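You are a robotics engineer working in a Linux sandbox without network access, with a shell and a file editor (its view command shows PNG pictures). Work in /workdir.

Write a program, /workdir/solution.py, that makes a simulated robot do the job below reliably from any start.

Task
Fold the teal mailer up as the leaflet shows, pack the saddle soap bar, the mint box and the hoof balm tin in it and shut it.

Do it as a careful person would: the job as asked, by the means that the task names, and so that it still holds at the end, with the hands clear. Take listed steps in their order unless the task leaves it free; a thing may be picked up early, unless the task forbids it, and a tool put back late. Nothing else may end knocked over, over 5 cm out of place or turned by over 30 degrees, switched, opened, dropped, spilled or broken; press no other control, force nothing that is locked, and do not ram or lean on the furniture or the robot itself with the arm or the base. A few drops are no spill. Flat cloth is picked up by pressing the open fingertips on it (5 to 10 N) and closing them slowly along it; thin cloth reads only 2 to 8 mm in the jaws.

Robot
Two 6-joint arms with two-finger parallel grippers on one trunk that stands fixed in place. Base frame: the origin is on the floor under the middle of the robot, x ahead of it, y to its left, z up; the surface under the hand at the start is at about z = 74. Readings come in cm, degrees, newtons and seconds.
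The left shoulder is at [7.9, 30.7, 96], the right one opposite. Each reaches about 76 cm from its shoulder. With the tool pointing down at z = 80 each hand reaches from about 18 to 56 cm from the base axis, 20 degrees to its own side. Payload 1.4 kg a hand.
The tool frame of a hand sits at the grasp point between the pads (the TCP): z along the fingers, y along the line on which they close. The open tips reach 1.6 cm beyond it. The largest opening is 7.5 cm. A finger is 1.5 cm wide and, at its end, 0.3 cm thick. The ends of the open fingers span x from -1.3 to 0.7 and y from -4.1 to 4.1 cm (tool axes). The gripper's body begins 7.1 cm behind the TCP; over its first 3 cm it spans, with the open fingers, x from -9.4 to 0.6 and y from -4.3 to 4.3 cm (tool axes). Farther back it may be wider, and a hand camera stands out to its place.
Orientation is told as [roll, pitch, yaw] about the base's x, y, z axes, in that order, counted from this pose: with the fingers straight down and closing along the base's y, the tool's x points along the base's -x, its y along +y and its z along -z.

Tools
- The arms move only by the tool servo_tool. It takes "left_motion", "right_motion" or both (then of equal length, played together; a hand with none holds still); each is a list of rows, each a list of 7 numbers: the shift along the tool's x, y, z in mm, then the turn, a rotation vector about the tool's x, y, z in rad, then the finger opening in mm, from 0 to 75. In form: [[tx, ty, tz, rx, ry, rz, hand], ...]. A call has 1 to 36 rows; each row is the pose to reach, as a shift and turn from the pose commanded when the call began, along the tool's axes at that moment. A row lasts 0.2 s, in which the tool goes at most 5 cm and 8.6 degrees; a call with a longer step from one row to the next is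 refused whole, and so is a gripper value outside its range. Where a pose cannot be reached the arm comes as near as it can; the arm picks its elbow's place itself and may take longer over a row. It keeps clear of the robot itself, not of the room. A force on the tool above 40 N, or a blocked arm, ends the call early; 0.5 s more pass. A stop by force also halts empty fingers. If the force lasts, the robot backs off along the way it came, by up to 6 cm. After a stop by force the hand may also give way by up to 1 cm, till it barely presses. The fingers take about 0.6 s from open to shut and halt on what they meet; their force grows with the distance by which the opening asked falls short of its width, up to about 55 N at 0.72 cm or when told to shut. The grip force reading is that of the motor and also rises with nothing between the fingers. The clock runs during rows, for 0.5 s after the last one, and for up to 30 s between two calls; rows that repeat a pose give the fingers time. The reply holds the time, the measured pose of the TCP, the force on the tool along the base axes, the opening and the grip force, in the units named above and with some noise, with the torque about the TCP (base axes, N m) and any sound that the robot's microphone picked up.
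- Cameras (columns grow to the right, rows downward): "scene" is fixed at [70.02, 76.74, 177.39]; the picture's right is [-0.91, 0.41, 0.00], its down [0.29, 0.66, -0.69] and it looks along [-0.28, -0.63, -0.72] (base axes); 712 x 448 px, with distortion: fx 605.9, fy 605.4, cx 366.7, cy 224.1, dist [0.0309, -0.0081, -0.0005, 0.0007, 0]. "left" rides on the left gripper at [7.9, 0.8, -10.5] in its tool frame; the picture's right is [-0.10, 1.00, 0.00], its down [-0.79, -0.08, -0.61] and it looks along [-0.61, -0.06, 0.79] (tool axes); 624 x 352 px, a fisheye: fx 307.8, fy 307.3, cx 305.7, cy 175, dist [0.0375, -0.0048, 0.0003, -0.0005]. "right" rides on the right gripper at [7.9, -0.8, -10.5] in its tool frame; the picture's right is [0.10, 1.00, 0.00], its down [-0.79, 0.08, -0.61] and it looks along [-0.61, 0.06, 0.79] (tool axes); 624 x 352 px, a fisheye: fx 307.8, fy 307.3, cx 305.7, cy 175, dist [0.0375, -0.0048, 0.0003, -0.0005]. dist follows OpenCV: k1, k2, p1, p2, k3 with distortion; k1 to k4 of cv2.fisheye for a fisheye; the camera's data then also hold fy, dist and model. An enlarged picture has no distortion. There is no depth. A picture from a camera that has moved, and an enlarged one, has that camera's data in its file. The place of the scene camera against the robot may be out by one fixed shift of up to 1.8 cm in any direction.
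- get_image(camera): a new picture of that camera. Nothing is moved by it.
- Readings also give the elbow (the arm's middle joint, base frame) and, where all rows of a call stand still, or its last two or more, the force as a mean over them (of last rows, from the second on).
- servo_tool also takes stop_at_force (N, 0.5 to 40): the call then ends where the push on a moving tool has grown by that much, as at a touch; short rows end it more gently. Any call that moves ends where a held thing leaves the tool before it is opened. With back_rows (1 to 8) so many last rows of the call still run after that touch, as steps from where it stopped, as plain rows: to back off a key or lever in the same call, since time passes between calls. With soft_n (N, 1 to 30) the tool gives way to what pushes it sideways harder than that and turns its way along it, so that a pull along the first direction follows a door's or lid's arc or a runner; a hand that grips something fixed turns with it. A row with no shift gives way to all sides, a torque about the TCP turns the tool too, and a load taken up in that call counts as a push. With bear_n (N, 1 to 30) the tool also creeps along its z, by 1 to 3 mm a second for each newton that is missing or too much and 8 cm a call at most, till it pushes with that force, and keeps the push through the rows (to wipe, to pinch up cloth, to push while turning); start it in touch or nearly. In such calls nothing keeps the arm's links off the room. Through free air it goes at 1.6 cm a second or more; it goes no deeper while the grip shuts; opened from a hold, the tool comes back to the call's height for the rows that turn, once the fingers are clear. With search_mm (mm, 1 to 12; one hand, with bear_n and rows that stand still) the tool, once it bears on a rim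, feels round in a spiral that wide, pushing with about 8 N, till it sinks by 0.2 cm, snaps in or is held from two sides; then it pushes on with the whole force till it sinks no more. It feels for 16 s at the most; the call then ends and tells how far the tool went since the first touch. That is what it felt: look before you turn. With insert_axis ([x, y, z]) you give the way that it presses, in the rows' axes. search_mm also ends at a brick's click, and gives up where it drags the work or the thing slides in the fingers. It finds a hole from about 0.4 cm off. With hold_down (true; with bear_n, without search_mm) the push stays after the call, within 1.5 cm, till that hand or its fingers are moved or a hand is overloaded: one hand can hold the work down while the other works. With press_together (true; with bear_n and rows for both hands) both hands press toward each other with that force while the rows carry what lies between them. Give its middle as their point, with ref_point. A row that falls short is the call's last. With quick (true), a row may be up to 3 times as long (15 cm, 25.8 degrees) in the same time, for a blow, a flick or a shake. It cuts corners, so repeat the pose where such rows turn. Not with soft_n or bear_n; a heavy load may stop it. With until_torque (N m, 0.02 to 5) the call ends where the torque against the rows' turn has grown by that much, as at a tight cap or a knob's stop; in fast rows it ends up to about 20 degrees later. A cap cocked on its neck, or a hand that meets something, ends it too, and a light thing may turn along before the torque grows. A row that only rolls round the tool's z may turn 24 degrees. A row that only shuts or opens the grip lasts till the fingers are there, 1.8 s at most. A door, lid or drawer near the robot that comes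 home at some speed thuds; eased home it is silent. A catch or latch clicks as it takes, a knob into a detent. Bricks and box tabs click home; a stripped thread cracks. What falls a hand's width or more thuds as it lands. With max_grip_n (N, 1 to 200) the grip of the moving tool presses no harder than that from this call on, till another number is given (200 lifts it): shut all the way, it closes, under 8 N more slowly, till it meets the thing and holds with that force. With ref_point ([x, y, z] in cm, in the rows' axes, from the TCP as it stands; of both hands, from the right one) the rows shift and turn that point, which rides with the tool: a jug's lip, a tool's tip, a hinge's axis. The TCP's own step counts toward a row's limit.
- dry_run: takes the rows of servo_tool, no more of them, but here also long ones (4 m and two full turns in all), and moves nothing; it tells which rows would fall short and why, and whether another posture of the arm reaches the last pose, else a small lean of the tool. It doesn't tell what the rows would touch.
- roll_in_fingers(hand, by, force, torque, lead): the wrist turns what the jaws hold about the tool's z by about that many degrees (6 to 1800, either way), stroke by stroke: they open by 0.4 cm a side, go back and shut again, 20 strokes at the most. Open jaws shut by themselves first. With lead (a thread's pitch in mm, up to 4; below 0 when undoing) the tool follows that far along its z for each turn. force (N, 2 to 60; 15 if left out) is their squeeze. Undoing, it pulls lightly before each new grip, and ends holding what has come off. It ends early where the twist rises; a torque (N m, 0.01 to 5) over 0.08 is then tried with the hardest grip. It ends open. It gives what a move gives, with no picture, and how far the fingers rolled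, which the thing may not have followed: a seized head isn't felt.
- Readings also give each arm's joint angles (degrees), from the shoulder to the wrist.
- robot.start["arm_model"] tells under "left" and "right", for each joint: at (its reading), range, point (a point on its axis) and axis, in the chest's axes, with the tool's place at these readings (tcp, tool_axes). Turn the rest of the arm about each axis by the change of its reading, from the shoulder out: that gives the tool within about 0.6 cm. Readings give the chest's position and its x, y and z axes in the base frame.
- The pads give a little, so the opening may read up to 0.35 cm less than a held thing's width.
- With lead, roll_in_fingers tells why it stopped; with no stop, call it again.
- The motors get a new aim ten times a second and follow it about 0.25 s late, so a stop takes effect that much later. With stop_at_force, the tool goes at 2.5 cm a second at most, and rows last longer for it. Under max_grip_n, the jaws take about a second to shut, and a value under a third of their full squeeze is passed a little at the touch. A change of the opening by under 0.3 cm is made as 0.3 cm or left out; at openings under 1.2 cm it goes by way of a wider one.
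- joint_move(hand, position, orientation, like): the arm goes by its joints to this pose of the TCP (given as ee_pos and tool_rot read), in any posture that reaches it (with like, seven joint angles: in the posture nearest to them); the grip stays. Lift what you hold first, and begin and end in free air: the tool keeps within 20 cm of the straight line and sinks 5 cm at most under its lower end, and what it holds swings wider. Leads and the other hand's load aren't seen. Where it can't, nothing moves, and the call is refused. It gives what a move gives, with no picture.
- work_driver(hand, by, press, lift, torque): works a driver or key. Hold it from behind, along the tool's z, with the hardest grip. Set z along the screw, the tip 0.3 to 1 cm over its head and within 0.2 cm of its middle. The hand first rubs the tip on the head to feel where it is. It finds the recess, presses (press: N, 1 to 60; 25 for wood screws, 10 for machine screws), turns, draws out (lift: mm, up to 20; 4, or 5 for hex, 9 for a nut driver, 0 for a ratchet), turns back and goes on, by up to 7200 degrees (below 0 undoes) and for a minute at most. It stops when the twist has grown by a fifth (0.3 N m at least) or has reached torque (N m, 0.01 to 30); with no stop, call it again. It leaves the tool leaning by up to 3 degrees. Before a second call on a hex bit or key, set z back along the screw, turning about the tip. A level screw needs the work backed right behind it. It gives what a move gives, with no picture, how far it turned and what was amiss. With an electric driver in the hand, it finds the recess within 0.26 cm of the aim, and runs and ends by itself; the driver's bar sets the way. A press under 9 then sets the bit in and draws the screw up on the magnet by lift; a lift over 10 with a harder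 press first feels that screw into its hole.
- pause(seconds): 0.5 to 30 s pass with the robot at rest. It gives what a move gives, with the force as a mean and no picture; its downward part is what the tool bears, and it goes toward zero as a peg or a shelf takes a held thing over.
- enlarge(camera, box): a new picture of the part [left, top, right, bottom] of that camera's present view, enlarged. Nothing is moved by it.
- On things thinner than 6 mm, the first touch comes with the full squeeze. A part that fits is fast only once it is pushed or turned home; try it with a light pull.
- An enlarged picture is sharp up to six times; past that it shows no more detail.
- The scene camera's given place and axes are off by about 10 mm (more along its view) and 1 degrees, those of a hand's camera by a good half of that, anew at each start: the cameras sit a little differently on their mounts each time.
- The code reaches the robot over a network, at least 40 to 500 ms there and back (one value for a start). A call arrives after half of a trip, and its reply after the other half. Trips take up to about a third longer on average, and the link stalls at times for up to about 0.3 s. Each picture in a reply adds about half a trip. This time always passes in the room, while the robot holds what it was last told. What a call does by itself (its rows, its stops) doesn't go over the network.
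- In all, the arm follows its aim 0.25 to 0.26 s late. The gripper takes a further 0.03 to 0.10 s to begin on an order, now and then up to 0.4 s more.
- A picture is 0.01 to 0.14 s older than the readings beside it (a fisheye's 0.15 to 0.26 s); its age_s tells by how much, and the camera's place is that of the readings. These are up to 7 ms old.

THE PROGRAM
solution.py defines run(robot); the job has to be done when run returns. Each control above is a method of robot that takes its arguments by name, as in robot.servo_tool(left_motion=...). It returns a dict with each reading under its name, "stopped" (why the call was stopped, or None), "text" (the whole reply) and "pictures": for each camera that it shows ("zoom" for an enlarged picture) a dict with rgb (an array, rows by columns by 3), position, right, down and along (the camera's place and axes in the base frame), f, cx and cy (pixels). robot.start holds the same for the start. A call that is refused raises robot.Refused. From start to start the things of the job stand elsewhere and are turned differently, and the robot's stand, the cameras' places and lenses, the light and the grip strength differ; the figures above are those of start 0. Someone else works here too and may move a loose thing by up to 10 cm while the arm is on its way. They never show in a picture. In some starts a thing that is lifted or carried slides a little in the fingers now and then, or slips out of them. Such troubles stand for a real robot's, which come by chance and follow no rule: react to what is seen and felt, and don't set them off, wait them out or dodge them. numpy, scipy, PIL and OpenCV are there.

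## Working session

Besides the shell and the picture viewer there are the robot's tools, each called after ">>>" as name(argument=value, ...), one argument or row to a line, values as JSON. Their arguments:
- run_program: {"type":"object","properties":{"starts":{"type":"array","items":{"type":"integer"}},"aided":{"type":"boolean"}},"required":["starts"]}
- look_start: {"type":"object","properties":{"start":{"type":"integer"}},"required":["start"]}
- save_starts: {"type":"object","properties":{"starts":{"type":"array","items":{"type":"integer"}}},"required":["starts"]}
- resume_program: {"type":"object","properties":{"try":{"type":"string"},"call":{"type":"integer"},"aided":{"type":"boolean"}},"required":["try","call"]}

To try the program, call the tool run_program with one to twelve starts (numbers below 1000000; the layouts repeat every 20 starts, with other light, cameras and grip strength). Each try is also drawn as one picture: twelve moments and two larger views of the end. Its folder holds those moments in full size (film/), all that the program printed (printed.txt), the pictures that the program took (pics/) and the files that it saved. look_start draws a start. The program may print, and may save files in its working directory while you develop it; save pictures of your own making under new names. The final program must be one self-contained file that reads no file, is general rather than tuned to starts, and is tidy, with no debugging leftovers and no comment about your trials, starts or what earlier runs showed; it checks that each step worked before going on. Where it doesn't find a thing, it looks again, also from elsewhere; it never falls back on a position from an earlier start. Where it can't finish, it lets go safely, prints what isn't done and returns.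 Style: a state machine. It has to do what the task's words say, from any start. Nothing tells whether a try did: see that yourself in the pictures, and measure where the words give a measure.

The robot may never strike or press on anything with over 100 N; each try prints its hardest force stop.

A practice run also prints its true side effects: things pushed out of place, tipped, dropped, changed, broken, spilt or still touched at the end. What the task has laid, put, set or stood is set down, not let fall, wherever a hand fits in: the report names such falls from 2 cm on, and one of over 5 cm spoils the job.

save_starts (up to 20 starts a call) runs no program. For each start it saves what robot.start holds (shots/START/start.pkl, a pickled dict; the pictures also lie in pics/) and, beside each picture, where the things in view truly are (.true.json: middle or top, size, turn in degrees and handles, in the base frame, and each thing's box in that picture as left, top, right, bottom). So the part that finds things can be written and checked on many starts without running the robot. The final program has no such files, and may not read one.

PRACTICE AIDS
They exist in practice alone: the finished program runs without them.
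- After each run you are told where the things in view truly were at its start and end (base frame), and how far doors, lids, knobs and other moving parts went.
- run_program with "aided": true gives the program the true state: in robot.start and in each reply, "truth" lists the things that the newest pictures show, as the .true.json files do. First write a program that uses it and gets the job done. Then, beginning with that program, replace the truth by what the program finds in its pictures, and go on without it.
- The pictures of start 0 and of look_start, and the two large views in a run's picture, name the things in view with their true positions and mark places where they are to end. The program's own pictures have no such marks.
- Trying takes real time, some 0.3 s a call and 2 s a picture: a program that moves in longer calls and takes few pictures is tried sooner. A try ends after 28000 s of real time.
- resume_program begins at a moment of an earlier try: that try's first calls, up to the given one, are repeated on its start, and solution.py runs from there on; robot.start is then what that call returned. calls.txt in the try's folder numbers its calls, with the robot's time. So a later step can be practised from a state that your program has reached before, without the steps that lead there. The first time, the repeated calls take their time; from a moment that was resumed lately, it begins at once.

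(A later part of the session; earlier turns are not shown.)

```bash
cd /workdir && cat src/d_moves.py
```

```text
# ---------------------------------------------------------------- strokes

NO_PUSH = np.zeros(3)
OUTER_PAD = vec(0, -3.75, 1.6)
CORNER = vec(0.7, 0, 1.6)
SQUARE = Mailer({'x': 38.5, 'y': 0, 'yaw': -90})
STRADDLE = tool(90, (-30, 0))
SET_TIME = 7        # s for which a crease is held bent, so that it springs back less


def swing(out, up, angle):
    """A flap's direction and its normal, once it is turned by angle from out toward up."""
    return cosd(angle) * out + sind(angle) * up, cosd(angle) * up - sind(angle) * out


def steps(first, last, step):
    return np.linspace(first, last, 1 + int(np.ceil(abs(last - first) / step)))


class Moves:
    """The strokes that fold the card. Their poses are told in the mailer's frame as for the right hand,
    by the place of the tool's point that does the work, and are mirrored for the left hand."""

    def __init__(self, rig, mailer):
        self.rig, self.mailer = rig, mailer

    def placed(self, hand, pose, mailer=None):
        mailer, side = mailer or self.mailer, SIDE[hand]
        mirror, at = vec(side, 1, 1), pose.at * vec(1, side, 1)
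        R = mailer.R @ (mirror[:, None] * pose.R * vec(1, side, 1))
        return Pose(mailer.world(mirror * pose.tip) - R @ (at - TIP), R, pose.gap, mailer.R @ (mirror * pose.push), at)

    def go(self, hand, *poses, **options):
        self.rig.move({hand: [self.placed(hand, pose) for pose in poses]}, **options)

    def where(self, hand):
        pose = self.rig.at(hand)
        return self.mailer.local(pose.tip + pose.R @ (self.rig.hands[hand].pose.at - TIP)) * vec(SIDE[hand], 1, 1)

    def shut(self, hand, force=200):
        """Shuts the jaws where they are and gives the width that they hold."""
        self.rig.move({hand: [self.rig.hands[hand].pose._replace(gap=0)]}, speed=4, rest=3, max_grip_n=force)
        return self.rig.at(hand).gap

    def hold(self, hand, x, y, force=22, above=5, lean=(-38, 0), brace=0.0):
        """Presses the fingertips on card that lies flat; brace is the share that pushes toward the other hand."""
        def pose(z, push=0):
            return Pose(vec(x, y, z), tool(90, lean), 0, -push * vec(brace, 0, 1))

        self.go(hand, pose(above))
        self.go(hand, pose(1.2), pose(0.4), pose(0.4, force), speed=1.2, rest=1)

    def clasp(self, hand, x=5.0, wall=90, force=18, height=1.8, opening=5.5):
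        """Pinches the front wall, which holds it at that angle, and presses the mailer down by it."""
        R = rot(EX, 90 - wall) @ STRADDLE

        def pose(away, gap, push=0):
            place = vec(x, -HALF_DEPTH, 0) + height * swing(-EY, EZ, wall)[0]
            return Pose(place - away * R[:, 2], R, gap, -push * EZ)

        self.go(hand, pose(9, opening))
        self.go(hand, pose(0, opening), pose(0, 2), speed=1.2)
        self.shut(hand)
        self.go(hand, pose(0, 0, force), rest=1)

    def tilt(self, hand, angle=5):
        """Rolls the clasped mailer toward this hand, so that its far side flap lifts; gives the pose before."""
        before, turn = self.rig.hands[hand].pose, rot(self.mailer.R[:, 1], SIDE[hand] * angle)
        pivot = self.mailer.world(SIDE[hand] * HALF_WIDTH * EX)
        self.rig.move({hand: [before._replace(push=NO_PUSH), Pose(pivot + turn @ (before.tip - pivot), turn @ before.R)]},
                      turn=2, rest=1)
        return before

    def unclasp(self, hand):
        pose = self.rig.hands[hand].pose._replace(push=NO_PUSH)
        free = pose._replace(gap=5)
        self.rig.move({hand: [pose, free, free, free._replace(tip=free.tip - 9 * free.R[:, 2])]}, speed=1.5)

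    def let_go(self, hand, rise=5):
        pose = self.rig.hands[hand].pose._replace(push=NO_PUSH)
        self.rig.move({hand: [pose, pose._replace(tip=pose.tip + rise * EZ)]})

    def drag(self, goal, spots):
        """Slides the mailer to goal under both hands' fingertips, each on the handiest of the spots on its side."""
        way = [self.mailer.toward(goal, part) for part in np.linspace(0, 1, 5)]

        def press(hand, spot, mailer, z=CARD, force=0, pull=NO_PUSH):
            R = self.placed(hand, Pose(EX, tool(80, (-24, 4))), SQUARE).R
            return Pose(mailer.world(vec(SIDE[hand] * spot[0], spot[1], z)), R, 0, pull - force * EZ)

        def handiness(hand, spot):
            poses = [press(hand, spot, mailer) for mailer in way]
            return min(self.rig.hands[hand].ease(*poses), 25, *(2 * (-SIDE[hand] * pose.tip[1]) + 10 for pose in poses))

        chosen = {hand: max(spots, key=lambda spot: handiness(hand, spot)) for hand in HANDS}

        def run(*stages, **options):
            self.rig.move({hand: [press(hand, spot, *stage) for stage in stages] for hand, spot in chosen.items()},
                          **options)

        def pulled(hand, spot):
            pull = 2.5 * unit(press(hand, spot, way[-1]).tip - press(hand, spot, way[0]).tip)
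            return [press(hand, spot, mailer, CARD, 5, pull) for mailer in way] + [press(hand, spot, way[-1], CARD, 3)]

        run((way[0], 14), (way[0], 4), speed=3)
        run((way[0], 1.2), (way[0], CARD), (way[0], CARD, 5), speed=1, rest=1)
        self.rig.move({hand: pulled(hand, spot) for hand, spot in chosen.items()}, speed=0.7, turn=2, rest=2)
        self.mailer = way[-1]
        run((way[-1], CARD), (way[-1], 12), speed=2)

    def drag_by_wall(self, hand, goal):
        """Slides the mailer to goal by its front wall."""
        self.clasp(hand, 4, force=2, height=3, opening=4)
        held = self.rig.hands[hand].pose
        tip, R = self.mailer.local(held.tip), self.mailer.R.T @ held.R
        way = [self.mailer.toward(goal, part) for part in np.linspace(0, 1, 5)]
        self.rig.move({hand: [held._replace(tip=mailer.world(tip), R=mailer.R @ R) for mailer in way]},
                      speed=0.7, turn=2, rest=2)
        self.mailer = way[-1]
        self.unclasp(hand)

    def scoop(self, hand, hinge, length, lean, peak, press=10):
        """Presses a pad against a flat flap's cut edge and carries that edge up along its arc."""
        def pose(place, push=NO_PUSH):
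            return Pose(place, tool(0, lean), 3.5, push, TIP - 1.75 * EY)

        def arc(angle):
            push = -press * swing(EX, EZ, angle / 2)[0] + min(angle / 6, 1.5) * EZ
            return pose(hinge + length * swing(EX, EZ, angle)[0], push)

        landing = hinge + (length + 0.7) * EX
        self.go(hand, pose(landing + 3 * EZ))
        self.go(hand, pose(landing + EZ), pose(landing + 0.2 * EZ), pose(landing + 0.2 * EZ, -3 * EZ),
                speed=0.6, rest=2)
        hinge = hinge + self.where(hand)[2] * EZ
        self.go(hand, pose(arc(0).tip, -2 * EX - 3 * EZ), pose(arc(0).tip, -press * EX - 3 * EZ), arc(0), speed=0.3)
        for angle in steps(16, peak + 26, 5):
            self.go(hand, arc(angle), speed=0.3, rest=1)
            out, _, up = self.where(hand) - hinge
            if up > length * sind(peak) or np.hypot(out, up) < length - 2:
                break
        self.go(hand, pose(arc(peak).tip), pose(landing + 0.7 * EX + up * EZ), speed=1)
        return np.hypot(out, up) > length - 2

    def scoop_wing(self, hand):
        return self.scoop(hand, vec(WING_HINGE, 17.2, 0), WING_END - WING_HINGE, (-10, 15), 24)

    @staticmethod
    def shovel(hinge, angle, push=0.0, x=6.8):
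        """The lower pad under the lid, which is raised by angle about the crease at Y = hinge."""
        along, normal = swing(EY, EZ, angle)
        R = rot(EX, angle / 3) @ rot(EZ, -12) @ tool(0, (-70 - min(angle / 6, 5), 0))
        return Pose(vec(x, hinge, 0.3) + (13.3 - hinge) * along, R, 7.5, push * normal, OUTER_PAD)

    def slide_under_lid(self, hand):
        start, end = self.shovel(0, 0, x=14.5), self.shovel(0, 0, x=6.5)
        self.go(hand, Pose(vec(18, 13, 6), tool(0, (-35, 15)), 7.5), start._replace(tip=start.tip + vec(1, 0, 4)))
        self.go(hand, start, start._replace(push=-EZ), speed=1, rest=1)
        self.go(hand, end._replace(push=-EZ - 2 * EX), speed=0.7, rest=1)

    def tip_base(self, hand):
        """With the front wall held down, raises all the rest and so breaks the front crease."""
        self.go(hand, *(self.shovel(-HALF_DEPTH, angle, min(angle / 4, 2)) for angle in steps(0, 56, 4)),
                speed=1.4, rest=2)
        self.go(hand, *(self.shovel(-HALF_DEPTH, angle) for angle in steps(56, 0, 7)), speed=2.4)

    def raise_back_wall(self, hand):
        self.go(hand, *(self.shovel(HALF_DEPTH, angle, min(angle / 2, 3.5)) for angle in steps(0, 74, 5)),
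                speed=0.8, rest=2)
        self.go(hand, *(self.shovel(HALF_DEPTH, angle) for angle in steps(70, 25, 15)),
                self.shovel(HALF_DEPTH, 25, x=17), speed=1.8)

    def bend_back_wall(self, hand, press=15):
        """Takes the raised lid in the jaws and carries it forward and down, upright as it is. That sets the
        back wall upright and leaves the lid leaning back, out of the way."""
        def pose(wall, lid, gap, push=NO_PUSH, away=0.0):
            R = rot(EX, max(lid, 70) - 90) @ tool(90, (-64, 0))
            foot, up = vec(6.8, HALF_DEPTH, CARD / 2), swing(EY, EZ, wall)[0]
            tip = foot + HEIGHT * up + 3.7 * swing(EY, EZ, lid)[0] + max(gap - CARD, 0) / 2 * R[:, 1] - away * R[:, 2]
            return Pose(foot + 4 * up, R, gap, push, TIP + R.T @ (foot + 4 * up - tip))

        def carry(wall, force):
            return pose(wall, 75, 0, force * swing(EY, EZ, wall + 15)[1])

        def between_jaws(wall, lid, away):
            return pose(wall, lid, 5, away=away)._replace(gap=7.5)

        wall, lid = min(self.mailer['back'], 82), min(self.mailer['back'] + self.mailer['lid'], 82)
        self.go(hand, between_jaws(wall, lid - 12, 10))
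        self.go(hand, between_jaws(wall, lid - 12, 0), speed=1.5)
        self.go(hand, *(pose(wall + part * (82 - wall), lid + part * (82 - lid), 6, -part * EY) for part in steps(0, 1, 0.2)),
                pose(82, 82, 2, -EY), speed=1.2, rest=1)
        self.shut(hand)
        self.go(hand, *(carry(wall, 7) for wall in steps(95, 140, 7)), carry(148, press), speed=0.5, rest=1)
        self.rig.wait(SET_TIME)
        self.go(hand, *(carry(wall, 0) for wall in steps(145, 100, 15)), speed=1)
        self.go(hand, pose(100, 75, 1)._replace(gap=7.5), rest=1)
        self.go(hand, pose(100, 82, 1, away=9)._replace(gap=7.5), speed=2)

    def right_back_wall(self, hand):
        """Pushes the back wall upright again after the ears have tipped it out."""
        def pose(angle, push=0.0, away=0.0):
            along, normal = swing(EY, EZ, angle)
            place = vec(7.5 + away, HALF_DEPTH, CARD / 2) + 4 * along - 0.8 * normal
            return Pose(place, tool(0, (-70, 0)), 0, push * normal)

        start = self.mailer['back'] - 15
        self.go(hand, pose(start, 0, 9), pose(start))
        self.go(hand, pose(85, 1), pose(99, 2), speed=0.8, rest=2)
        self.go(hand, pose(70), pose(70, 0, 9), speed=1.5)

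    def bend_front_wall(self, hand, press=12):
        """Takes the raised edge on the finger's side, then bends the wall over with the tip till it has set."""
        hinge, rest = vec(3, -HALF_DEPTH, CARD / 2), min(self.mailer['front'], 70)

        def pose(angle, push=5.2):
            along, normal = swing(-EY, EZ, angle)
            if angle < 80:
                place, push = hinge + (FRONT_END - HALF_DEPTH) * along - vec(0, 0.65, 2), 0.6 * push * EY
            else:
                place = hinge + 4.6 * along - np.interp(angle, (100, 150), (0.5, 0.25)) * normal
                push = push * swing(-EY, EZ, angle - 10)[1]
            return Pose(np.maximum(place, vec(-99, -99, 0.3)), tool(90, (-38, 8)), 0, push)

        first, last = pose(rest, 0), pose(72, 0)
        self.go(hand, first._replace(tip=first.tip + vec(0, -1.2, 3)), first._replace(tip=first.tip - 1.2 * EY),
                speed=1.2, rest=1)
        self.go(hand, first, *map(pose, steps(rest, 140, 6)), speed=0.7, rest=2)
        self.go(hand, pose(149, press), speed=0.7)
        self.rig.wait(SET_TIME)
        self.go(hand, *(pose(angle, 0) for angle in steps(146, 72, 12)), last._replace(tip=last.tip + 6 * EZ),
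                speed=1.2)

    def fold_ear(self, hand, wall):
        """Circles the ear's hinge with the fingertip, low down, where the push tips the wall least."""
        back = 1 if wall == 'back' else -1
        up, inward = swing(back * EY, EZ, self.mailer[wall])
        hinge = vec(EAR_HINGE, back * HALF_DEPTH, CARD / 2) + 2.0 * up
        rest = min(self.mailer[f'{hand} {wall} ear'], 40)

        def pose(angle, push=0.0, away=0.0):
            along, normal = swing(EX, inward, angle)
            R = rot(EZ, -np.interp(angle, (40, 130), (0, 20 + 20 * back))) @ tool(0, (-61, 0))
            return Pose(hinge + 3.2 * along - 0.6 * normal - away * R[:, 2], R, 0, push * normal)

        behind = pose(rest - 35)
        behind = behind._replace(tip=behind.tip + min(rest, 0) / 25 * inward)
        self.go(hand, behind._replace(tip=behind.tip - 7 * behind.R[:, 2]))
        self.go(hand, behind, speed=1.5, rest=1)
        self.go(hand, *(pose(angle, 1.6) for angle in steps(rest - 10, 160 + 8 * back, 12)), speed=0.8)
        self.rig.wait(SET_TIME / 2)
        self.go(hand, *map(pose, steps(150, 65, 20)), pose(65, 0, 8), speed=1.5)

    @staticmethod
    def side_wall(outer, inner, reach):
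        """The point on the inner wall's underside at reach from its hinge, and the way into the card there,
        with the outer wall at the angle outer and the inner one at the angle inner to the table."""
        along, normal = swing(EX, EZ, inner)
        corner = (vec(HALF_WIDTH, 0, CARD / 2) + (TOP_HINGE - HALF_WIDTH) * swing(EX, EZ, outer)[0]
                  + (INNER_HINGE - TOP_HINGE) * swing(EX, EZ, max(0.72 * outer + 0.28 * inner, min(inner - 50, 180)))[0])
        return corner + reach * along - CARD / 2 * normal, normal

    def raise_side(self, hand):
        """Slides the lower finger under the side flap while the other hand tilts the mailer, and stands it up."""
        def pose(outer, inner, push=0.0, away=0.0):
            place, normal = self.side_wall(outer, inner, 2.5)
            R = rot(EY, 68) @ tool(0, (0, 20))
            return Pose(np.maximum(place + vec(away, 0, 0), vec(-99, -99, 0.5)), R, 7.5, push * normal, OUTER_PAD)

        start = pose(0, 0, away=5)
        self.go(hand, start._replace(tip=start.tip + 4 * EZ))
        self.go(hand, start, speed=1.2)
        level = self.tilt(OTHER[hand])
        self.go(hand, pose(0, 0), speed=1, rest=1)
        self.rig.move({OTHER[hand]: [level._replace(push=NO_PUSH), level]})
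        self.go(hand, *(pose(angle, 1.1 * angle, min(angle / 10, 1.2)) for angle in steps(5, 90, 8)), speed=1.1, rest=2)
        self.go(hand, pose(90, 120, 1.5), speed=1.1, rest=2)
        self.go(hand, pose(90, 100), pose(70, 80), pose(45, 55), pose(45, 55, away=5), speed=2)

    def roll_side(self, hand):
        """One fingertip leads the inner wall over and down while the other holds the outer wall up."""
        def pose(outer, inner, load=1.0, away=0.0):
            place = self.side_wall(outer, inner, np.interp(inner, (130, 170, 215, 240), (2.2, 1.5, 1.5, 2.3)))[0]
            lean = min((270 - inner) / 2, 60)
            gap = (HALF_WIDTH + CARD / 2 - place[0]) / cosd(lean) if inner >= 150 else 3.4
            push = vec(np.interp(inner, (85, 115, 150, 180), (-1.3, -3.3, -1.8, 0.7)), 0,
                       np.interp(inner, (100, 120, 155, 225, 245), (0, -1.7, -5.5, -6, 0)))
            return Pose(place + away * EX, rot(EY, lean) @ tool(0, (0, 20)), gap, load * push, TIP + gap / 2 * EY)

        self.go(hand, pose(48, 60, 0, 4), rest=1)
        self.go(hand, pose(48, 60, 0), pose(70, 85), pose(89, 110), speed=1.2, rest=2)
        self.go(hand, *(pose(90, inner) for inner in steps(118, 235, 8)), speed=0.6, turn=4, rest=1)
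        return self.where(hand)[0] < EAR_HINGE - 0.6

    def pinch_side(self, inner, lean, reach=4.6, squeeze=0.0, press=0.0):
        """The side wall between the fingers, with the inner fingertip low and the outer finger on its ridge."""
        place, across = self.side_wall(90, inner, reach)[0], swing(EX, EZ, lean)[0]
        ridge = vec(HALF_WIDTH + CARD / 2, 0, HEIGHT + CARD / 2)
        gap = max((ridge - place) @ across, (ridge - place)[0] / cosd(lean))
        return Pose(place + gap / 2 * across, rot(EY, -lean) @ tool(0, (0, 20)), gap - squeeze, -press * EZ)

    def lock_side(self, hand, lean=16):
        """Lifts the inner wall's tab along the floor as the jaws close, then draws it down into its slot.
        Tells whether it clicked; the hand stays, and holds the mailer by this wall."""
        clicks = self.rig.clicks
        self.go(hand, self.pinch_side(238, -8, 3), self.pinch_side(240, 5, 4), self.pinch_side(243, lean),
                speed=0.6, turn=4, rest=1)
        self.go(hand, self.pinch_side(250, lean), *(self.pinch_side(inner, lean, squeeze=0.2, press=3) for inner in (258, 270)),
                speed=0.4, rest=2)
        self.go(hand, self.pinch_side(270, 0, squeeze=0.2, press=11), turn=3, rest=4)
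        return self.rig.clicks > clicks

    def press_ridge(self, hand, force=22):
        """Presses a rolled side wall down from above, so that its tab clicks home."""
        def pose(z, gap=0, push=0):
            return Pose(vec(EAR_HINGE - 0.15, 0, z), tool(0, (0, 10)), gap, -push * EZ)

        self.go(hand, pose(9), rest=1)
        self.go(hand, pose(7.2), pose(6.6), pose(6.6, push=force), speed=0.8, rest=3)
        self.go(hand, pose(6.6), pose(10), speed=1.5)

    def on_lid(self, x, reach, ahead=0.0):
        """The point at reach from the lid's hinge and so far ahead of its inner face."""
        up, inward = swing(EY, EZ, self.mailer['back'] + self.mailer['lid'])
        hinge = vec(x, HALF_DEPTH, CARD / 2) + HEIGHT * swing(EY, EZ, self.mailer['back'])[0]
        return hinge + reach * up + ahead * inward

    def lid_turn(self, more=0.0):
        """The turn from an upright lid to the lid as it leans."""
        return rot(EX, self.mailer['back'] + self.mailer['lid'] - 90 + more)

    def clasp_lid(self, hand, slope=80):
        """Takes the open lid between the fingers from the side, stands it up to slope and pinches it."""
        def pose(angle, gap, ahead=0.0, push=0.0, away=0.0):
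            R = rot(EX, max(angle, slope) - 90) @ tool(90, (-66, 0))
            along, normal = swing(EY, EZ, angle)
            return Pose(self.on_lid(6.6, 0) + 5.2 * along + ahead * normal - away * R[:, 2], R, gap, push * normal)

        start = min(self.mailer['back'] + self.mailer['lid'], slope)
        self.go(hand, pose(start, 7.5, away=10))
        self.go(hand, pose(start, 7.5), speed=1.5)
        self.go(hand, *(pose(angle, 4, 1.8, 2.5) for angle in steps(start, slope + 18, 8)), pose(slope, 2), speed=1)
        self.mailer = self.mailer.but({'lid': slope - self.mailer['back']})
        return self.shut(hand)

    def circle(self, hand, pose, hinge, axis, angle, peak, force, **options):
        """Leads a flap round its hinge along pose(angle, push). Each step starts from where the flap is felt
        to be, and the push grows where it lags. Gives the angle that it reached."""
        for _ in range(12):
            goal = min(angle + 30, peak + 4)
            self.go(hand, pose((angle + goal) / 2, force), pose(goal, force), speed=1.2, turn=6, rest=1, **options)
            wanted, found = (np.cross(axis, place - hinge) for place in (pose(goal, force).tip, self.where(hand)))
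            lag = np.degrees(np.arctan2(np.cross(found, wanted) @ axis, found @ wanted))
            angle, force = goal - lag, np.clip(force + 0.13 * lag, 1, 13)
            if angle > peak - 5:
                break
        return angle

    def fold_tuck(self, hand, peak=132):
        """From above, the fingertip leads the tuck flap over and down. The other hand holds the lid,
        which still gives a little."""
        hinge, slope = self.on_lid(0.5, LID_LENGTH), self.mailer['back'] + self.mailer['lid']

        def pose(angle, load=1.0, rise=0.0):
            along, normal = swing(EY, EZ, slope + angle)
            give = load * np.interp(angle, (0, 30, 100, 135), (0, -1, -1, -0.5))
            place = hinge + 4.4 * along - np.interp(angle, (20, 90), (0.45, 0.15)) * normal + vec(0, give, rise)
            R = (rot(EX, np.interp(angle, (0, 70, 100, 135), (16, 8, 15, 32)))
                 @ tool(90, (np.interp(angle, (60, 120), (-46, -25)), 0)))
            push = np.interp(angle, (70, 110), (5.5, 4.4)) * swing(EY, EZ, slope + min(angle, 40 + 0.6 * angle))[1]
            return Pose(place, R, 0, load * push, CORNER)

        rest = min(self.mailer['tuck'], 60)
        self.go(hand, pose(rest - 25, 0, 3))
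        self.go(hand, pose(rest - 25, 0), speed=1.2, rest=1)
        self.go(hand, *map(pose, steps(rest - 5, peak, 9)), speed=0.35, turn=4)
        self.rig.wait(SET_TIME)
        self.go(hand, *(pose(angle, 0) for angle in steps(peak - 10, 65, 15)), pose(65, 0, 3), speed=1.5)

    def fold_wing(self, hand, give, peak=162):
        """Circles the wing's hinge with the fingertip; at the end the lid gives way by so much."""
        turn = self.lid_turn()

        def pose(angle, push=0.0, away=0.0):
            along, normal = swing(EX, -turn[:, 1], angle)
            R = rot(turn[:, 2], -np.interp(angle, (40, 130), (8, 42))) @ tool(0, (-72, 0))
            place = self.on_lid(WING_HINGE, 5.2, -np.interp(angle, (110, 160), (0, give))) + 4 * along - 0.15 * normal
            return Pose(place - away * R[:, 2], R, 0, push * normal, CORNER)

        rest = min(self.mailer[f'{hand} wing'], 50)
        self.go(hand, pose(rest - 30, away=7))
        self.go(hand, pose(rest - 30), speed=1.5, rest=1)
        self.circle(hand, pose, self.on_lid(WING_HINGE, 5.2), -turn[:, 2], rest - 5, peak, 2.2)
        self.rig.wait(SET_TIME / 2)
        self.go(hand, *map(pose, steps(peak - 10, 65, 20)), pose(65, 0, 8), speed=1.5)

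    @staticmethod
    def on_closing_lid(opening, back_from_edge=0.0):
        """A point on the lid's middle line, with the lid at that angle above the rim."""
        return vec(0.5, HALF_DEPTH, HEIGHT + CARD / 2) + (LID_LENGTH - back_from_edge) * swing(-EY, EZ, opening)[0]

    def take_lid(self, hand):
        """One fingertip bends the tuck flap well in and draws the lid over; then the jaws pinch the two."""
        def pose(opening, tuck, gap, push=NO_PUSH, rise=0.0):
            along, normal = swing(EY, EZ, 180 - opening + tuck)
            place = self.on_closing_lid(opening) + 3.4 * along - 0.15 * normal + rise * EZ
            return Pose(place, rot(EX, np.interp(opening, (70, 100), (0, 8))) @ tool(90, (-35, 0)), gap, push,
                        CORNER + gap / 2 * EY)

        opening, tuck = 180 - self.mailer['back'] - self.mailer['lid'], self.mailer['tuck']
        self.go(hand, pose(opening, tuck, 6, rise=3))
        self.go(hand, pose(opening, tuck, 6, rise=0.6), pose(opening, tuck, 6, -1.5 * EZ), speed=0.8, rest=1)
        self.go(hand, pose(min(opening, 92), 103, 5.5, -3 * EZ), pose(80, 118, 5, vec(0, 0.5, -4)),
                pose(64, 124, 3.7, vec(0, 0.5, -4.5)), speed=0.4, rest=1)
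        self.go(hand, pose(63, 134, 2.8, -4.5 * EZ), speed=0.3, rest=2)

    def lower_lid(self, hand):
        """Carries the pinched tuck flap in behind the front wall; the rear finger then goes on with the lid alone."""
        def pinch(opening):
            R = rot(EX, 65 - opening) @ tool(90, (-35, 0))
            place = self.on_closing_lid(opening) + 3.15 * swing(EY, EZ, -opening - 23)[0]
            return Pose(place, R, 2.8, -4.5 * EZ, CORNER)

        def press(opening, lean, gap, force):
            place = self.on_closing_lid(opening, 3.3) + 0.15 * EZ
            return Pose(place, rot(EX, lean) @ tool(90, (-35, 0)), gap, -force * EZ, CORNER - gap / 2 * EY)

        self.go(hand, *map(pinch, steps(60, 24, 6)), speed=0.4, turn=2.5, rest=1)
        self.go(hand, press(23, 36, 3.4, 4), press(21, 15, 4.5, 4), press(17, -8, 5, 4), speed=0.5, turn=4)
        self.go(hand, press(8, -8, 5, 5), press(0, -8, 5, 8), press(0, -8, 5, 12), speed=0.4, rest=4)
```

```bash
cd /workdir && cat src/f_job.py dev/w.py
```

```text
# ---------------------------------------------------------------- the job

LOOK = Pose(vec(14, -4, 17), tool(55, (-28, 18)), 7.5)
ASIDE = Pose(vec(25, -4, 16), tool(35, (-20, 10)), 7.5)
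SURVEY = [Pose(vec(*tip), tool(yaw, lean), 7.5) for tip, yaw, lean in (
    ((22, -9, 22), 0, (0, 0)), ((30, -4, 21), -65, (8, 8)), ((24, 3, 20), -10, (0, 14)),
    ((17, -5, 21), 70, (-8, 0)), ((15, -6, 15), 30, (-25, 0)))]
CLOSE_VIEWS = [Pose(vec(*tip), tool(yaw, lean), 7.5) for tip, yaw, lean in (
    ((16, 0, 7), 20, (10, 0)), ((8, -9, 8), 0, (0, 28)), ((3, -2, 8), -45, (0, 5)), ((6, 5, 10), 0, (0, 22)),
    ((5, 0, 8), 0, (-30, 0)), ((6, -5, 9), 45, (-18, 18)), ((8, 0, 8), 80, (-40, 0)), ((10, 3, 10), 60, (0, 0)))]

# Outlines on one side of the mailer: what has to lie on the table, what the card and the hands take up
# in front of the leaflet, and the boxes (X, Y from, Y to) in which the fingers pass low over the table.
FOOTING = [(10, -6), (10, 6), (2, -9.5)]
FLAT_OUTLINE = [(0, 28), (7, 27.6), (14, 19.5), (19, 14)]
LEAD_OUTLINE = [(25, 21), (29, 18), (31, 14)]
WORK_OUTLINE = [(0, 20), (12, 21), (25, 21), (33, 17), (39, 3)]
LOW_ZONES = [(31, -6, 7), (23.5, 7, 22), (14, -13.5, 27.5)]

TRIES = 4


def outline(mailer, points, sides=(-1, 1)):
    return mailer.world([(side * x, y, 0) for side in sides for x, y in points])


def plan_places(ground):
    """The place for the first creases, which need the most room, the place for all the rest,
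    and the hand that leads the first creases."""
    grid = [SQUARE.but({'x': x, 'y': y, 'yaw': yaw})
            for x in np.arange(29.5, 42) for y in np.arange(-8, 9, 2) for yaw in (-95, -90, -85)]

    def cost(mailer, reach, x_spread):
        lack = (np.maximum(-on_map(ground.room, reach), 0).max()
                + np.maximum(0.5 - on_map(ground.table, outline(mailer, FOOTING)), 0).max())
        return (4 * lack + ((mailer['x'] - SQUARE['x']) / x_spread) ** 2
                + (mailer['y'] / 5) ** 2 + ((mailer['yaw'] + 90) / 4) ** 2)

    def flat_cost(choice):
        mailer, hand = choice
        return cost(mailer, np.vstack([outline(mailer, FLAT_OUTLINE), outline(mailer, LEAD_OUTLINE, [SIDE[hand]])]), 6)

    first, lead = min(((mailer, hand) for hand in ('right', 'left') for mailer in grid), key=flat_cost)
    return first, min(grid, key=lambda mailer: cost(mailer, outline(mailer, WORK_OUTLINE), 1.2)), lead


def clear_of(points, mailers):
    """How far points lie from where the card and the fingers pass, with the mailer at these places."""
    distances = []
    for mailer in mailers:
        x, y, _ = mailer.local(points).T
        distances += [np.hypot(np.maximum(np.abs(x) - width, 0), y - np.clip(y, low, high)) for width, low, high in LOW_ZONES]
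    return np.min(distances, 0)


class Job(Moves):
    """A state machine: after each step it looks, and the next state follows from what it then finds undone."""

    def __init__(self, robot):
        super().__init__(Rig(robot), None)
        self.carrier = Carrier(self.rig)
        self.sessions, self.calibrated = [], False
        self.ground = self.first_place = self.work_place = self.lead = None
        self.spots, self.packed, self.locked = {}, set(), set()
        self.tries = Counter()

    def run(self):
        while state := self.next_state():
            self.tries[state] += 1
            if self.tries[state] > TRIES * (3 if state == ('shift',) else 1):
                print('Not done:', ' '.join(state).replace('_', ' '), 'and what follows it.')
                return
            self.attempt(state)

    def attempt(self, state):
        try:
            getattr(self, state[0])(*state[1:])
        except (Setback, self.rig.robot.Refused) as setback:
            print(' '.join(state), '-', setback)
            self.recover()

    def next_state(self):
        mailer = self.mailer
        if mailer is None:
            return ('survey',)
        ears = {hand: min(mailer[f'{hand} front ear'], mailer[f'{hand} back ear']) for hand in HANDS}
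        begun = max(ears.values()) > 40
        flat = not begun and (mailer['back'] < 22 or mailer['front'] < 7)
        if flat or not self.locked:
            for item in ITEMS:
                if self.in_the_way(item, flat):
                    return 'park', item.name
        if not mailer.near(self.first_place if flat else self.work_place, 2.2, 4.5):
            return ('shift',)
        if not self.calibrated:
            return ('calibrate',)
        if flat:
            return ('crease',)
        for wall in ('back', 'front'):
            if not begun and mailer[wall] < 80 - 4 * self.tries[wall + '_wall',]:
                return (wall + '_wall',)
        for hand in (OTHER[self.lead], self.lead):
            if ears[hand] < 78 and mailer[f'{hand} outer'] < 70:
                return 'ears', hand
        for hand in (self.lead, OTHER[self.lead]):
            if not self.rolled(hand):
                return 'side', hand
            if hand not in self.locked:
                return 'lock', hand
        for item in ITEMS:
            if item.name not in self.packed:
                return 'pack', item.name
        if mailer['lid'] < 85:
            if mailer['tuck'] < 68 or min(mailer[f'{hand} wing'] for hand in HANDS) < 82:
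                return ('flaps',)
            return ('close',)

    def rolled(self, hand):
        return self.mailer[f'{hand} outer'] > 80 and self.mailer[f'{hand} top'] + self.mailer[f'{hand} inner'] > 165

    def in_the_way(self, item, flat):
        if item.name not in self.spots:
            return False
        way = [self.mailer.toward(self.first_place, part) for part in (0.4, 0.7, 1)] if flat else []
        return clear_of(self.spots[item.name].centre, way + [self.work_place]) < item.length / 2 + 0.8

    # ------------------------------------------------------------ looking

    def both(self, pose, mailer=None, **options):
        self.rig.move({hand: arm.sweep(self.placed(hand, pose, mailer or self.stand()))
                       for hand, arm in self.rig.hands.items()}, speed=3.5, turn=7, **options)

    def stand(self):
        """The frame for looking and waiting: the mailer's, as far as that is safe for the hands."""
        return SQUARE.but({'x': np.clip(self.mailer['x'], 34, 41), 'y': np.clip(self.mailer['y'], -8, 8)})

    def look(self, expected=None):
        """Finds the mailer anew, starting from the creases' expected angles."""
        self.mailer = self.mailer.but(expected or {})
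        self.both(LOOK, rest=5)
        self.mailer = self.measure([self.rig.view(hand) for hand in HANDS])

    def measure(self, views):
        return estimate(views, self.mailer)

    def find(self, item, views, level=TABLE):
        return find_item(item, views, self.mailer, self.ground, level)

    def fit_arms(self, blank, views):
        """Adds these views of the flat blank to the arms' calibration; gives the blank's true place."""
        sessions = self.sessions + [(blank, [view for view in views if fit_camera(view, blank) > 50])]
        for _ in range(2):
            if min(sum(view.hand == hand for view in sessions[-1][1]) for hand in HANDS) < 2:
                raise Setback('too few pictures show the blank')
            blanks, misfits = calibrate(self.rig.hands, sessions)
            good = iter(misfits < 3)
            sessions = [(blank, [view for view in views if next(good)]) for blank, (_, views) in zip(blanks, sessions)]
            if misfits.max() < 3:
                break
        self.sessions = sessions
        self.rig.wait()
        for view in views:
            arm = self.rig.hands[view.hand]
            view.eye, view.axes = arm.camera(view.q + arm.deviation(view.q, view.lead))
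        for arm in self.rig.hands.values():
            arm.recalibrated(self.rig.reply)
        return blanks[-1]

    def survey(self):
        views = []
        for pose in SURVEY:
            self.both(pose, SQUARE, rest=5)
            views += [self.rig.view(hand) for hand in HANDS]
        blank = search_blank(views)
        if blank is None:
            raise Setback('no flat mailer is in sight')
        self.mailer = self.fit_arms(blank, views)
        self.ground = Ground(views, self.mailer)
        self.first_place, self.work_place, self.lead = plan_places(self.ground)
        self.spots = {item.name: spot for item in ITEMS if (spot := self.find(item, views))}

    def calibrate(self):
        views, stand = [], self.stand().but({'x': max(self.mailer['x'], 36)})
        self.both(ASIDE)
        for hand, arm in self.rig.hands.items():
            for pose in [self.placed(hand, pose, stand) for pose in CLOSE_VIEWS] + [self.placed(hand, LOOK, self.stand())]:
                if arm.ease(pose) > 0:
                    self.rig.move({hand: [pose]}, speed=3, turn=6, rest=5)
                    views.append(self.rig.view(hand))
            self.go(hand, ASIDE, speed=3.5)
        self.mailer = self.fit_arms(self.mailer, views)
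        self.calibrated = True

    def recover(self):
        """Lets go, backs out the way that the fingers came, and looks."""
        raise

    # ------------------------------------------------------------ folding

    def shift(self):
        mailer = self.mailer
        flat = mailer['back'] < 22 or mailer['front'] < 7
        goal = self.first_place if flat else self.work_place
        if mailer['front'] > 60:
            self.rig.move({OTHER[self.lead]: [self.placed(OTHER[self.lead], ASIDE, self.stand())]})
            self.drag_by_wall(self.lead, goal)
        else:
            self.drag(goal, [(12.5, 0), (19, 0)] + ([(11, 8), (10.5, 17)] if mailer['back'] < 12 else []))
        self.look()

    def crease(self):
        """Breaks the front and the back crease, from under the lid."""
        lead, other = self.lead, OTHER[self.lead]
        cramped = np.clip((34.5 - self.mailer['x']) / 5, 0, 1)
        self.go(lead, Pose(vec(20, 10, 12), tool(10, (-15, 12)), 3.5))
        self.hold(other, 7, 15.5, 21, 3 + 12 * sind(self.mailer['back']), (-33, 8), 0.2)
        if self.mailer[f'{lead} wing'] < 8:
            self.scoop_wing(lead)
        self.slide_under_lid(lead)
        if self.where(lead)[0] > 7.8:
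            raise Setback('the finger did not get under the lid')
        self.let_go(other, 3)
        self.hold(other, 2, -7.4, 22, 2.5, (-30 + 12 * cramped, -12 * cramped))
        self.tip_base(lead)
        self.let_go(other, 4)
        self.hold(other, 6.5, 0.3, 23, 3, (-35, 10 - 5 * cramped))
        self.raise_back_wall(lead)
        self.let_go(other, 8)
        self.go(lead, Pose(vec(21, 8, 12), tool(20, (-45, 10)), 7.5))
        self.look({'front': 18, 'back': 42, f'{lead} wing': 14})

    def back_wall(self):
        lead, other = self.lead, OTHER[self.lead]
        self.go(lead, Pose(vec(23, 5, 14), tool(50, (-48, 5)), 7.5))
        self.hold(other, 5.5, -1.5, 25, 4, (-38, 12))
        self.bend_back_wall(lead, 11 + 4 * self.tries['back_wall',])
        self.let_go(other, 8)
        self.look({'back': 87, 'lid': -38, 'left back ear': -34, 'right back ear': -34})

    def front_wall(self):
        lead, other = self.lead, OTHER[self.lead]
        self.go(lead, Pose(vec(17, -10, 10), tool(85, (-38, 8))))
        self.hold(other, 5.5, 1.8, 25, 5)
        self.bend_front_wall(lead, 8 + 4 * self.tries['front_wall',])
        self.let_go(other, 10)
        self.look({'front': 87, 'left front ear': -14, 'right front ear': -14})

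    def ears(self, hand):
        other, due = OTHER[hand], [wall for wall in ('front', 'back') if self.mailer[f'{hand} {wall} ear'] < 78]
        self.go(hand, Pose(vec(22, -2, 11), tool(10, (-48, 0))))
        self.clasp(other)
        self.mailer = self.mailer.but({'front': 90})
        for wall in due:
            self.fold_ear(hand, wall)
        self.go(hand, Pose(vec(22, 0, 12), tool(30, (-40, 0))))
        self.unclasp(other)
        self.look({'front': 84, 'back': min(self.mailer['back'], 72), **{f'{hand} {wall} ear': 93 for wall in due}})

    def side(self, hand):
        other = OTHER[hand]
        self.go(hand, Pose(vec(22, -1, 11), tool(10, (-48, 10))))
        self.clasp(other, 4.5)
        if self.mailer['back'] < 84:
            self.right_back_wall(hand)
        self.raise_side(hand)
        if not self.roll_side(hand):
            raise Setback('the inner wall did not roll over')
        self.unclasp(other)
        self.go(other, Pose(vec(22, -3, 14), tool(0, (-25, 15)), 5))
        if self.lock_side(hand):
            self.locked.add(hand)
        self.unclasp(hand)
        self.look({'front': 88, 'back': 88, **{f'{hand} {part}': 90 for part in ('outer', 'top', 'inner', 'front ear', 'back ear')}})

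    def lock(self, hand):
        clicks = self.rig.clicks
        self.go(OTHER[hand], ASIDE)
        self.press_ridge(hand, 16 + 6 * self.tries['lock', hand])
        if self.rig.clicks > clicks or self.tries['lock', hand] > 1:
            self.locked.add(hand)
        self.look()

    def flaps(self):
        holder = 'right' if self.mailer['y'] > -1.5 else 'left'
        other = OTHER[holder]
        self.go(holder, Pose(vec(24, 3, 15), tool(45, (-45, 0)), 7.5))
        self.clasp(other, 4, height=3, opening=4)
        if not 0.05 < self.clasp_lid(holder) < 0.8:
            raise Setback('the lid is not in the fingers')
        self.unclasp(other)
        if self.mailer['tuck'] < 68:
            self.go(other, Pose(vec(14, 2, 24), tool(70, (-45, 16))))
            self.fold_tuck(other)
            self.mailer = self.mailer.but({'tuck': 80})
        self.go(other, Pose(vec(16, 4, 23), tool(50, (-50, 0))), Pose(vec(20, 7, 16), tool(10, (-65, 10))))
        self.fold_wing(other, 0.7)
        self.go(other, Pose(vec(16, -5, 15), tool(60, (-40, 10)), 4))
        self.clasp(other, 4, height=3, opening=4)
        self.unclasp(holder)
        self.go(holder, Pose(vec(24, 7, 15), tool(45, (-66, 10))))
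        self.fold_wing(holder, 1.7)
        self.unclasp(other)
        self.look({'lid': -8, 'left wing': 90, 'right wing': 90})

    def close(self):
        hand = 'right' if self.mailer['y'] < 1.5 else 'left'
        self.go(OTHER[hand], ASIDE)
        self.go(hand, Pose(vec(14, 0, 23), tool(70, (-40, 10)), 6))
        self.take_lid(hand)
        self.lower_lid(hand)
        self.let_go(hand)
        self.look({'lid': 90, 'tuck': 90, 'left wing': 90, 'right wing': 90})

    # ------------------------------------------------------------ packing

    def search(self, item):
        """Looks for a thing from one place after another."""
        for pose in SURVEY[:4]:
            self.both(pose, SQUARE, rest=5)
            if spot := self.find(item, [self.rig.view(hand) for hand in HANDS]):
                return spot
        raise Setback(f'the {item.name} is not in sight')

    def parking_place(self, item, spot):
        """The nearest place on the thing's side that is out of the way and handy."""
        hand, points = hand_for(spot.centre), MAP_POINTS[::3, ::3].reshape(-1, 3)
        way = [self.mailer.toward(self.first_place, part) for part in (0.4, 0.7, 1)] + [self.work_place]
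        reach = np.linalg.norm((points - arm_base(SIDE[hand]))[:, :2], axis=1)
        lacks = [item.length / 2 + 3 - clear_of(points, way), 2 * (6 - on_map(self.ground.table, points)),
                 reach - 50, 28 - points[:, 0], 10 + SIDE[hand] * points[:, 1]]
        lacks += [11 - np.linalg.norm(points - other.centre, axis=1) for name, other in self.spots.items() if name != item.name]
        cost = 10 * np.maximum(lacks, 0).sum(0) + np.linalg.norm(points - spot.centre, axis=1) + np.abs(reach - 38) / 2
        return points[cost.argmin()]

    def pick(self, item):
        """Finds the thing, brings it within reach if need be, and takes it once a close look agrees."""
        spot = self.spots.pop(item.name, None)
        self.both(ASIDE)
        for _ in range(6):
            spot = spot or self.search(item)
            grasp = self.carrier.plan_grasp(item, spot)
            if grasp is None:
                spot = self.carrier.fetch(item, spot, self.parking_place(item, spot))
                hand = hand_for(spot.centre)
                self.carrier.hover(Grasp(hand, bearing(hand, spot.centre), 28), spot)
                spot = self.find(item, [self.rig.view(hand)])
                continue
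            self.carrier.hover(grasp, spot)
            before, spot = spot, self.find(item, [self.rig.view(grasp.hand)])
            if spot and np.linalg.norm(spot.centre - before.centre) < 2:
                turn = wrap(spot.heading - grasp.heading, 180) if item.length > item.width else 0
                if abs(turn) < 12:
                    grasp = grasp._replace(heading=grasp.heading + turn)
                    self.carrier.take(item, grasp, spot)
                    return grasp, spot
        raise Setback(f'the {item.name} could not be taken')

    def park(self, name):
        item = next(item for item in ITEMS if item.name == name)
        grasp, spot = self.pick(item)
        goal = self.parking_place(item, spot)
        grasp = grasp._replace(heading=bearing(grasp.hand, goal))
        self.carrier.travel(grasp.hand, over(goal, *grasp[1:], GRIP_HEIGHT + 3, 0), 0)
        self.carrier.set_down(item, grasp, goal)
        self.spots[name] = self.find(item, [self.rig.view(grasp.hand)]) or self.search(item)
        self.rig.move({grasp.hand: [over(goal, *grasp[1:], 14, 7.5)]}, speed=3.5)

    def pack(self, name):
        item = next(item for item in ITEMS if item.name == name)
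        between_others = item.length == item.width
        if between_others:
            self.make_room(item)
        grasp, _ = self.pick(item)
        hand, mailer = grasp.hand, self.mailer
        grasp = grasp._replace(heading=mailer['yaw'] + 90 + 90 * SIDE[hand] * between_others)
        slot, beside = mailer.world(vec(item.slot, 0.4 * (not between_others), 0)), mailer.world(vec(19 * SIDE[hand], -1, 0))
        self.carrier.travel(hand, over(beside, *grasp[1:], GRIP_HEIGHT + 3, 0), 0)
        self.carrier.check_hold(item, hand)
        self.rig.move({hand: [over(place, *grasp[1:], GRIP_HEIGHT + HEIGHT + 1.8, 0) for place in (beside, slot)]}, rest=4)
        self.find(item, [self.rig.view(hand)], TABLE + HEIGHT + 1.8)
        self.carrier.set_down(item, grasp, slot, CARD)
        spot = self.find(item, [self.rig.view(hand)], TABLE + CARD)
        if spot and np.all(np.abs(mailer.local(spot.centre)[:2]) < (8, 5)):
            self.packed.add(name)
        self.rig.move({hand: [over(slot, *grasp[1:], 12, 7.5, 3)]})
        self.look()

    def make_room(self, item):
        """Opens the fingers between the things in the box, till the next one fits there."""
        def pose(z, gap):
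            return Pose(vec(SIDE[hand] * item.slot, 0.4, z), tool(0, (0, 15)), gap)

        hand = hand_for(self.spots[item.name].centre) if item.name in self.spots else self.lead
        self.go(OTHER[hand], ASIDE)
        self.go(hand, pose(10, 1.5))
        self.go(hand, pose(1, 1.5), speed=1.5, rest=1)
        self.go(hand, pose(1, item.width), speed=0.3, rest=2)
        self.go(hand, pose(1, item.width - 1), pose(11, item.width - 1), speed=1.5)


def run(robot):
    Job(robot).run()
import io
AID=set('mailer items'.split()); STOP=None; SNAP=True
def dumps(obj):
    class P(pickle.Pickler):
        def persistent_id(s,o):
            if isinstance(o,Spy): return 'robot'
            if isinstance(o,type) and globals().get(o.__name__) is o: return o.__name__
    f=io.BytesIO(); P(f).dump(obj); return f.getvalue()
def loads(b,robot=None):
    class U(pickle.Unpickler):
        def persistent_load(s,n): return robot if n=='robot' else globals()[n]
    return U(io.BytesIO(b)).load()
def pack_view(v): return dict(hand=v.hand,picture=dict(rgb=cv2.imencode('.png',v.rgb)[1],f=v.focal[0],fy=v.focal[1],cx=v.centre[0],cy=v.centre[1],dist=v.lens[:-1][::-1]),q=v.q,lead=v.lead,pose=(v.eye,v.axes))
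def brief(m,seen=None): return f"M({m['x']:.1f},{m['y']:.1f},{m['yaw']:.0f}) "+' '.join(f"{abbr(k)}{'=' if seen is None or k in seen else '~'}{m[k]:.0f}" for k in NAMES[1:] if abs(m[k])>2.5)
class Dev(Job):
    off={k:0 for k in PLACE}; state=()
    @property
    def spy(s): return s.rig.robot
    def record(s,kind,views,**more):
        pickle.dump(dict(kind=kind,state=s.state,n=s.spy.n,views=[pack_view(v) for v in views],truth=s.spy.truth,seen=s.seen(views),off=s.off,mailer=s.mailer and s.mailer.values,**more),open(f'rec_{s.spy.n:03d}_{kind}.pkl','wb'))
    def seen(s,views): return {n for v in views for n in getattr(v,'names',())}
    def aided(s): return 'teal mailer' in s.spy.truth
    def fit_arms(s,blank,views):
        s.record('cal',views,blank=blank.values,arms={h:(a.errors,a.seat) for h,a in s.rig.hands.items()}); m=super().fit_arms(blank,views)
        if s.aided(): t=s.spy.mailer(); s.off={k:m[k]-t[k] for k in PLACE}
        print('  cal',len(s.sessions[-1][1]),'of',len(views),brief(m),'off',np.array(list(s.off.values()))); return m
    def survey(s):
        super().survey(); print('  places',brief(s.first_place),brief(s.work_place),s.lead)
    def measure(s,views):
        s.record('look',views); t0=time.process_time()
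        if not s.aided(): m=super().measure(views); print('  saw',brief(m)); return m
        t=s.spy.mailer(); seen={SHORT.get(n[12:]) for n in s.seen(views)}; t=s.mailer.but({k:t[k] for k in seen if k}).but({k:t[k]+s.off[k] for k in PLACE})
        print('  true',brief(t,seen),'tilt',s.spy.truth['teal mailer'].get('tilt'))
        if 'mailer' in AID: return t
        m=super().measure(views); print('  err',np.array([m[k]-t[k] for k in PLACE]),' '.join(f'{abbr(k)}{m[k]-t[k]:+.0f}' for k in NAMES[1:] if abs(m[k]-t[k])>3.5)); return m
    def find(s,item,views,level=TABLE):
        s.record('find'+item.name[0],views,item=item.name,level=level); t=s.spy.truth.get(item.name) if item.name in s.seen(views) else None
        true=t and Spot(vec(*t['centre'][:2],TABLE),t['yaw'],1); spot=true if 'items' in AID else super().find(item,views,level)
        print('  find',item.name.split()[-2],t and (np.array(t['centre']),t['yaw'],t['tilt']),*(() if 'items' in AID else ('got',spot and (spot.centre[:2]-(true.centre[:2] if t else 0),round(wrap(spot.heading-(t['yaw'] if t else 0),180)),round(spot.fit,2))))); return spot
    def attempt(s,state):
        if STOP and state[0] in STOP: print('stop before',state); raise SystemExit
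        s.state=state; print(f'{s.spy.n} t{s.spy.time:.0f}',*state); super().attempt(state)
        if SNAP and s.aided(): 
            out=sys.stdout; sys.stdout=io.StringIO(); s.spy.snap(half=19); sys.stdout=out
        s.keep()
    def keep(s):
        for _,views in s.sessions:
            for v in views: [v.__dict__.pop(k,0) for k in list(v.__dict__) if getattr(v.__dict__[k],'size',0)>1000]
        s.rig.reply={k:v for k,v in s.rig.reply.items() if k not in('pictures','truth')}
        open(f'ck_{s.spy.n:03d}.pkl','wb').write(pickle.dumps(dict(n=s.spy.n,job=dumps(s),truth=s.spy.truth,scene={k:v for k,v in s.spy.scene.items() if k!='rgb'})))
_view=Rig.view
def view(rig,hand,picture=None):
    v=_view(rig,hand,picture); v.names=list(getattr(rig.robot,'new',())); return v
Rig.view=view
def begin(robot):
    if not CHECKPOINT: return Dev(Spy(robot))
    d=pickle.loads(zlib.decompress(base64.b64decode(CHECKPOINT))); spy=Spy(robot,d['n']); spy.scene=d['scene']; spy.truth=d['truth']; return loads(d['job'],spy)
@logged
def run(robot):
    job=begin(robot)
    try: job.run(); print(f'end {job.spy.n} t{job.spy.time:.0f}')
    except SystemExit: pass
```

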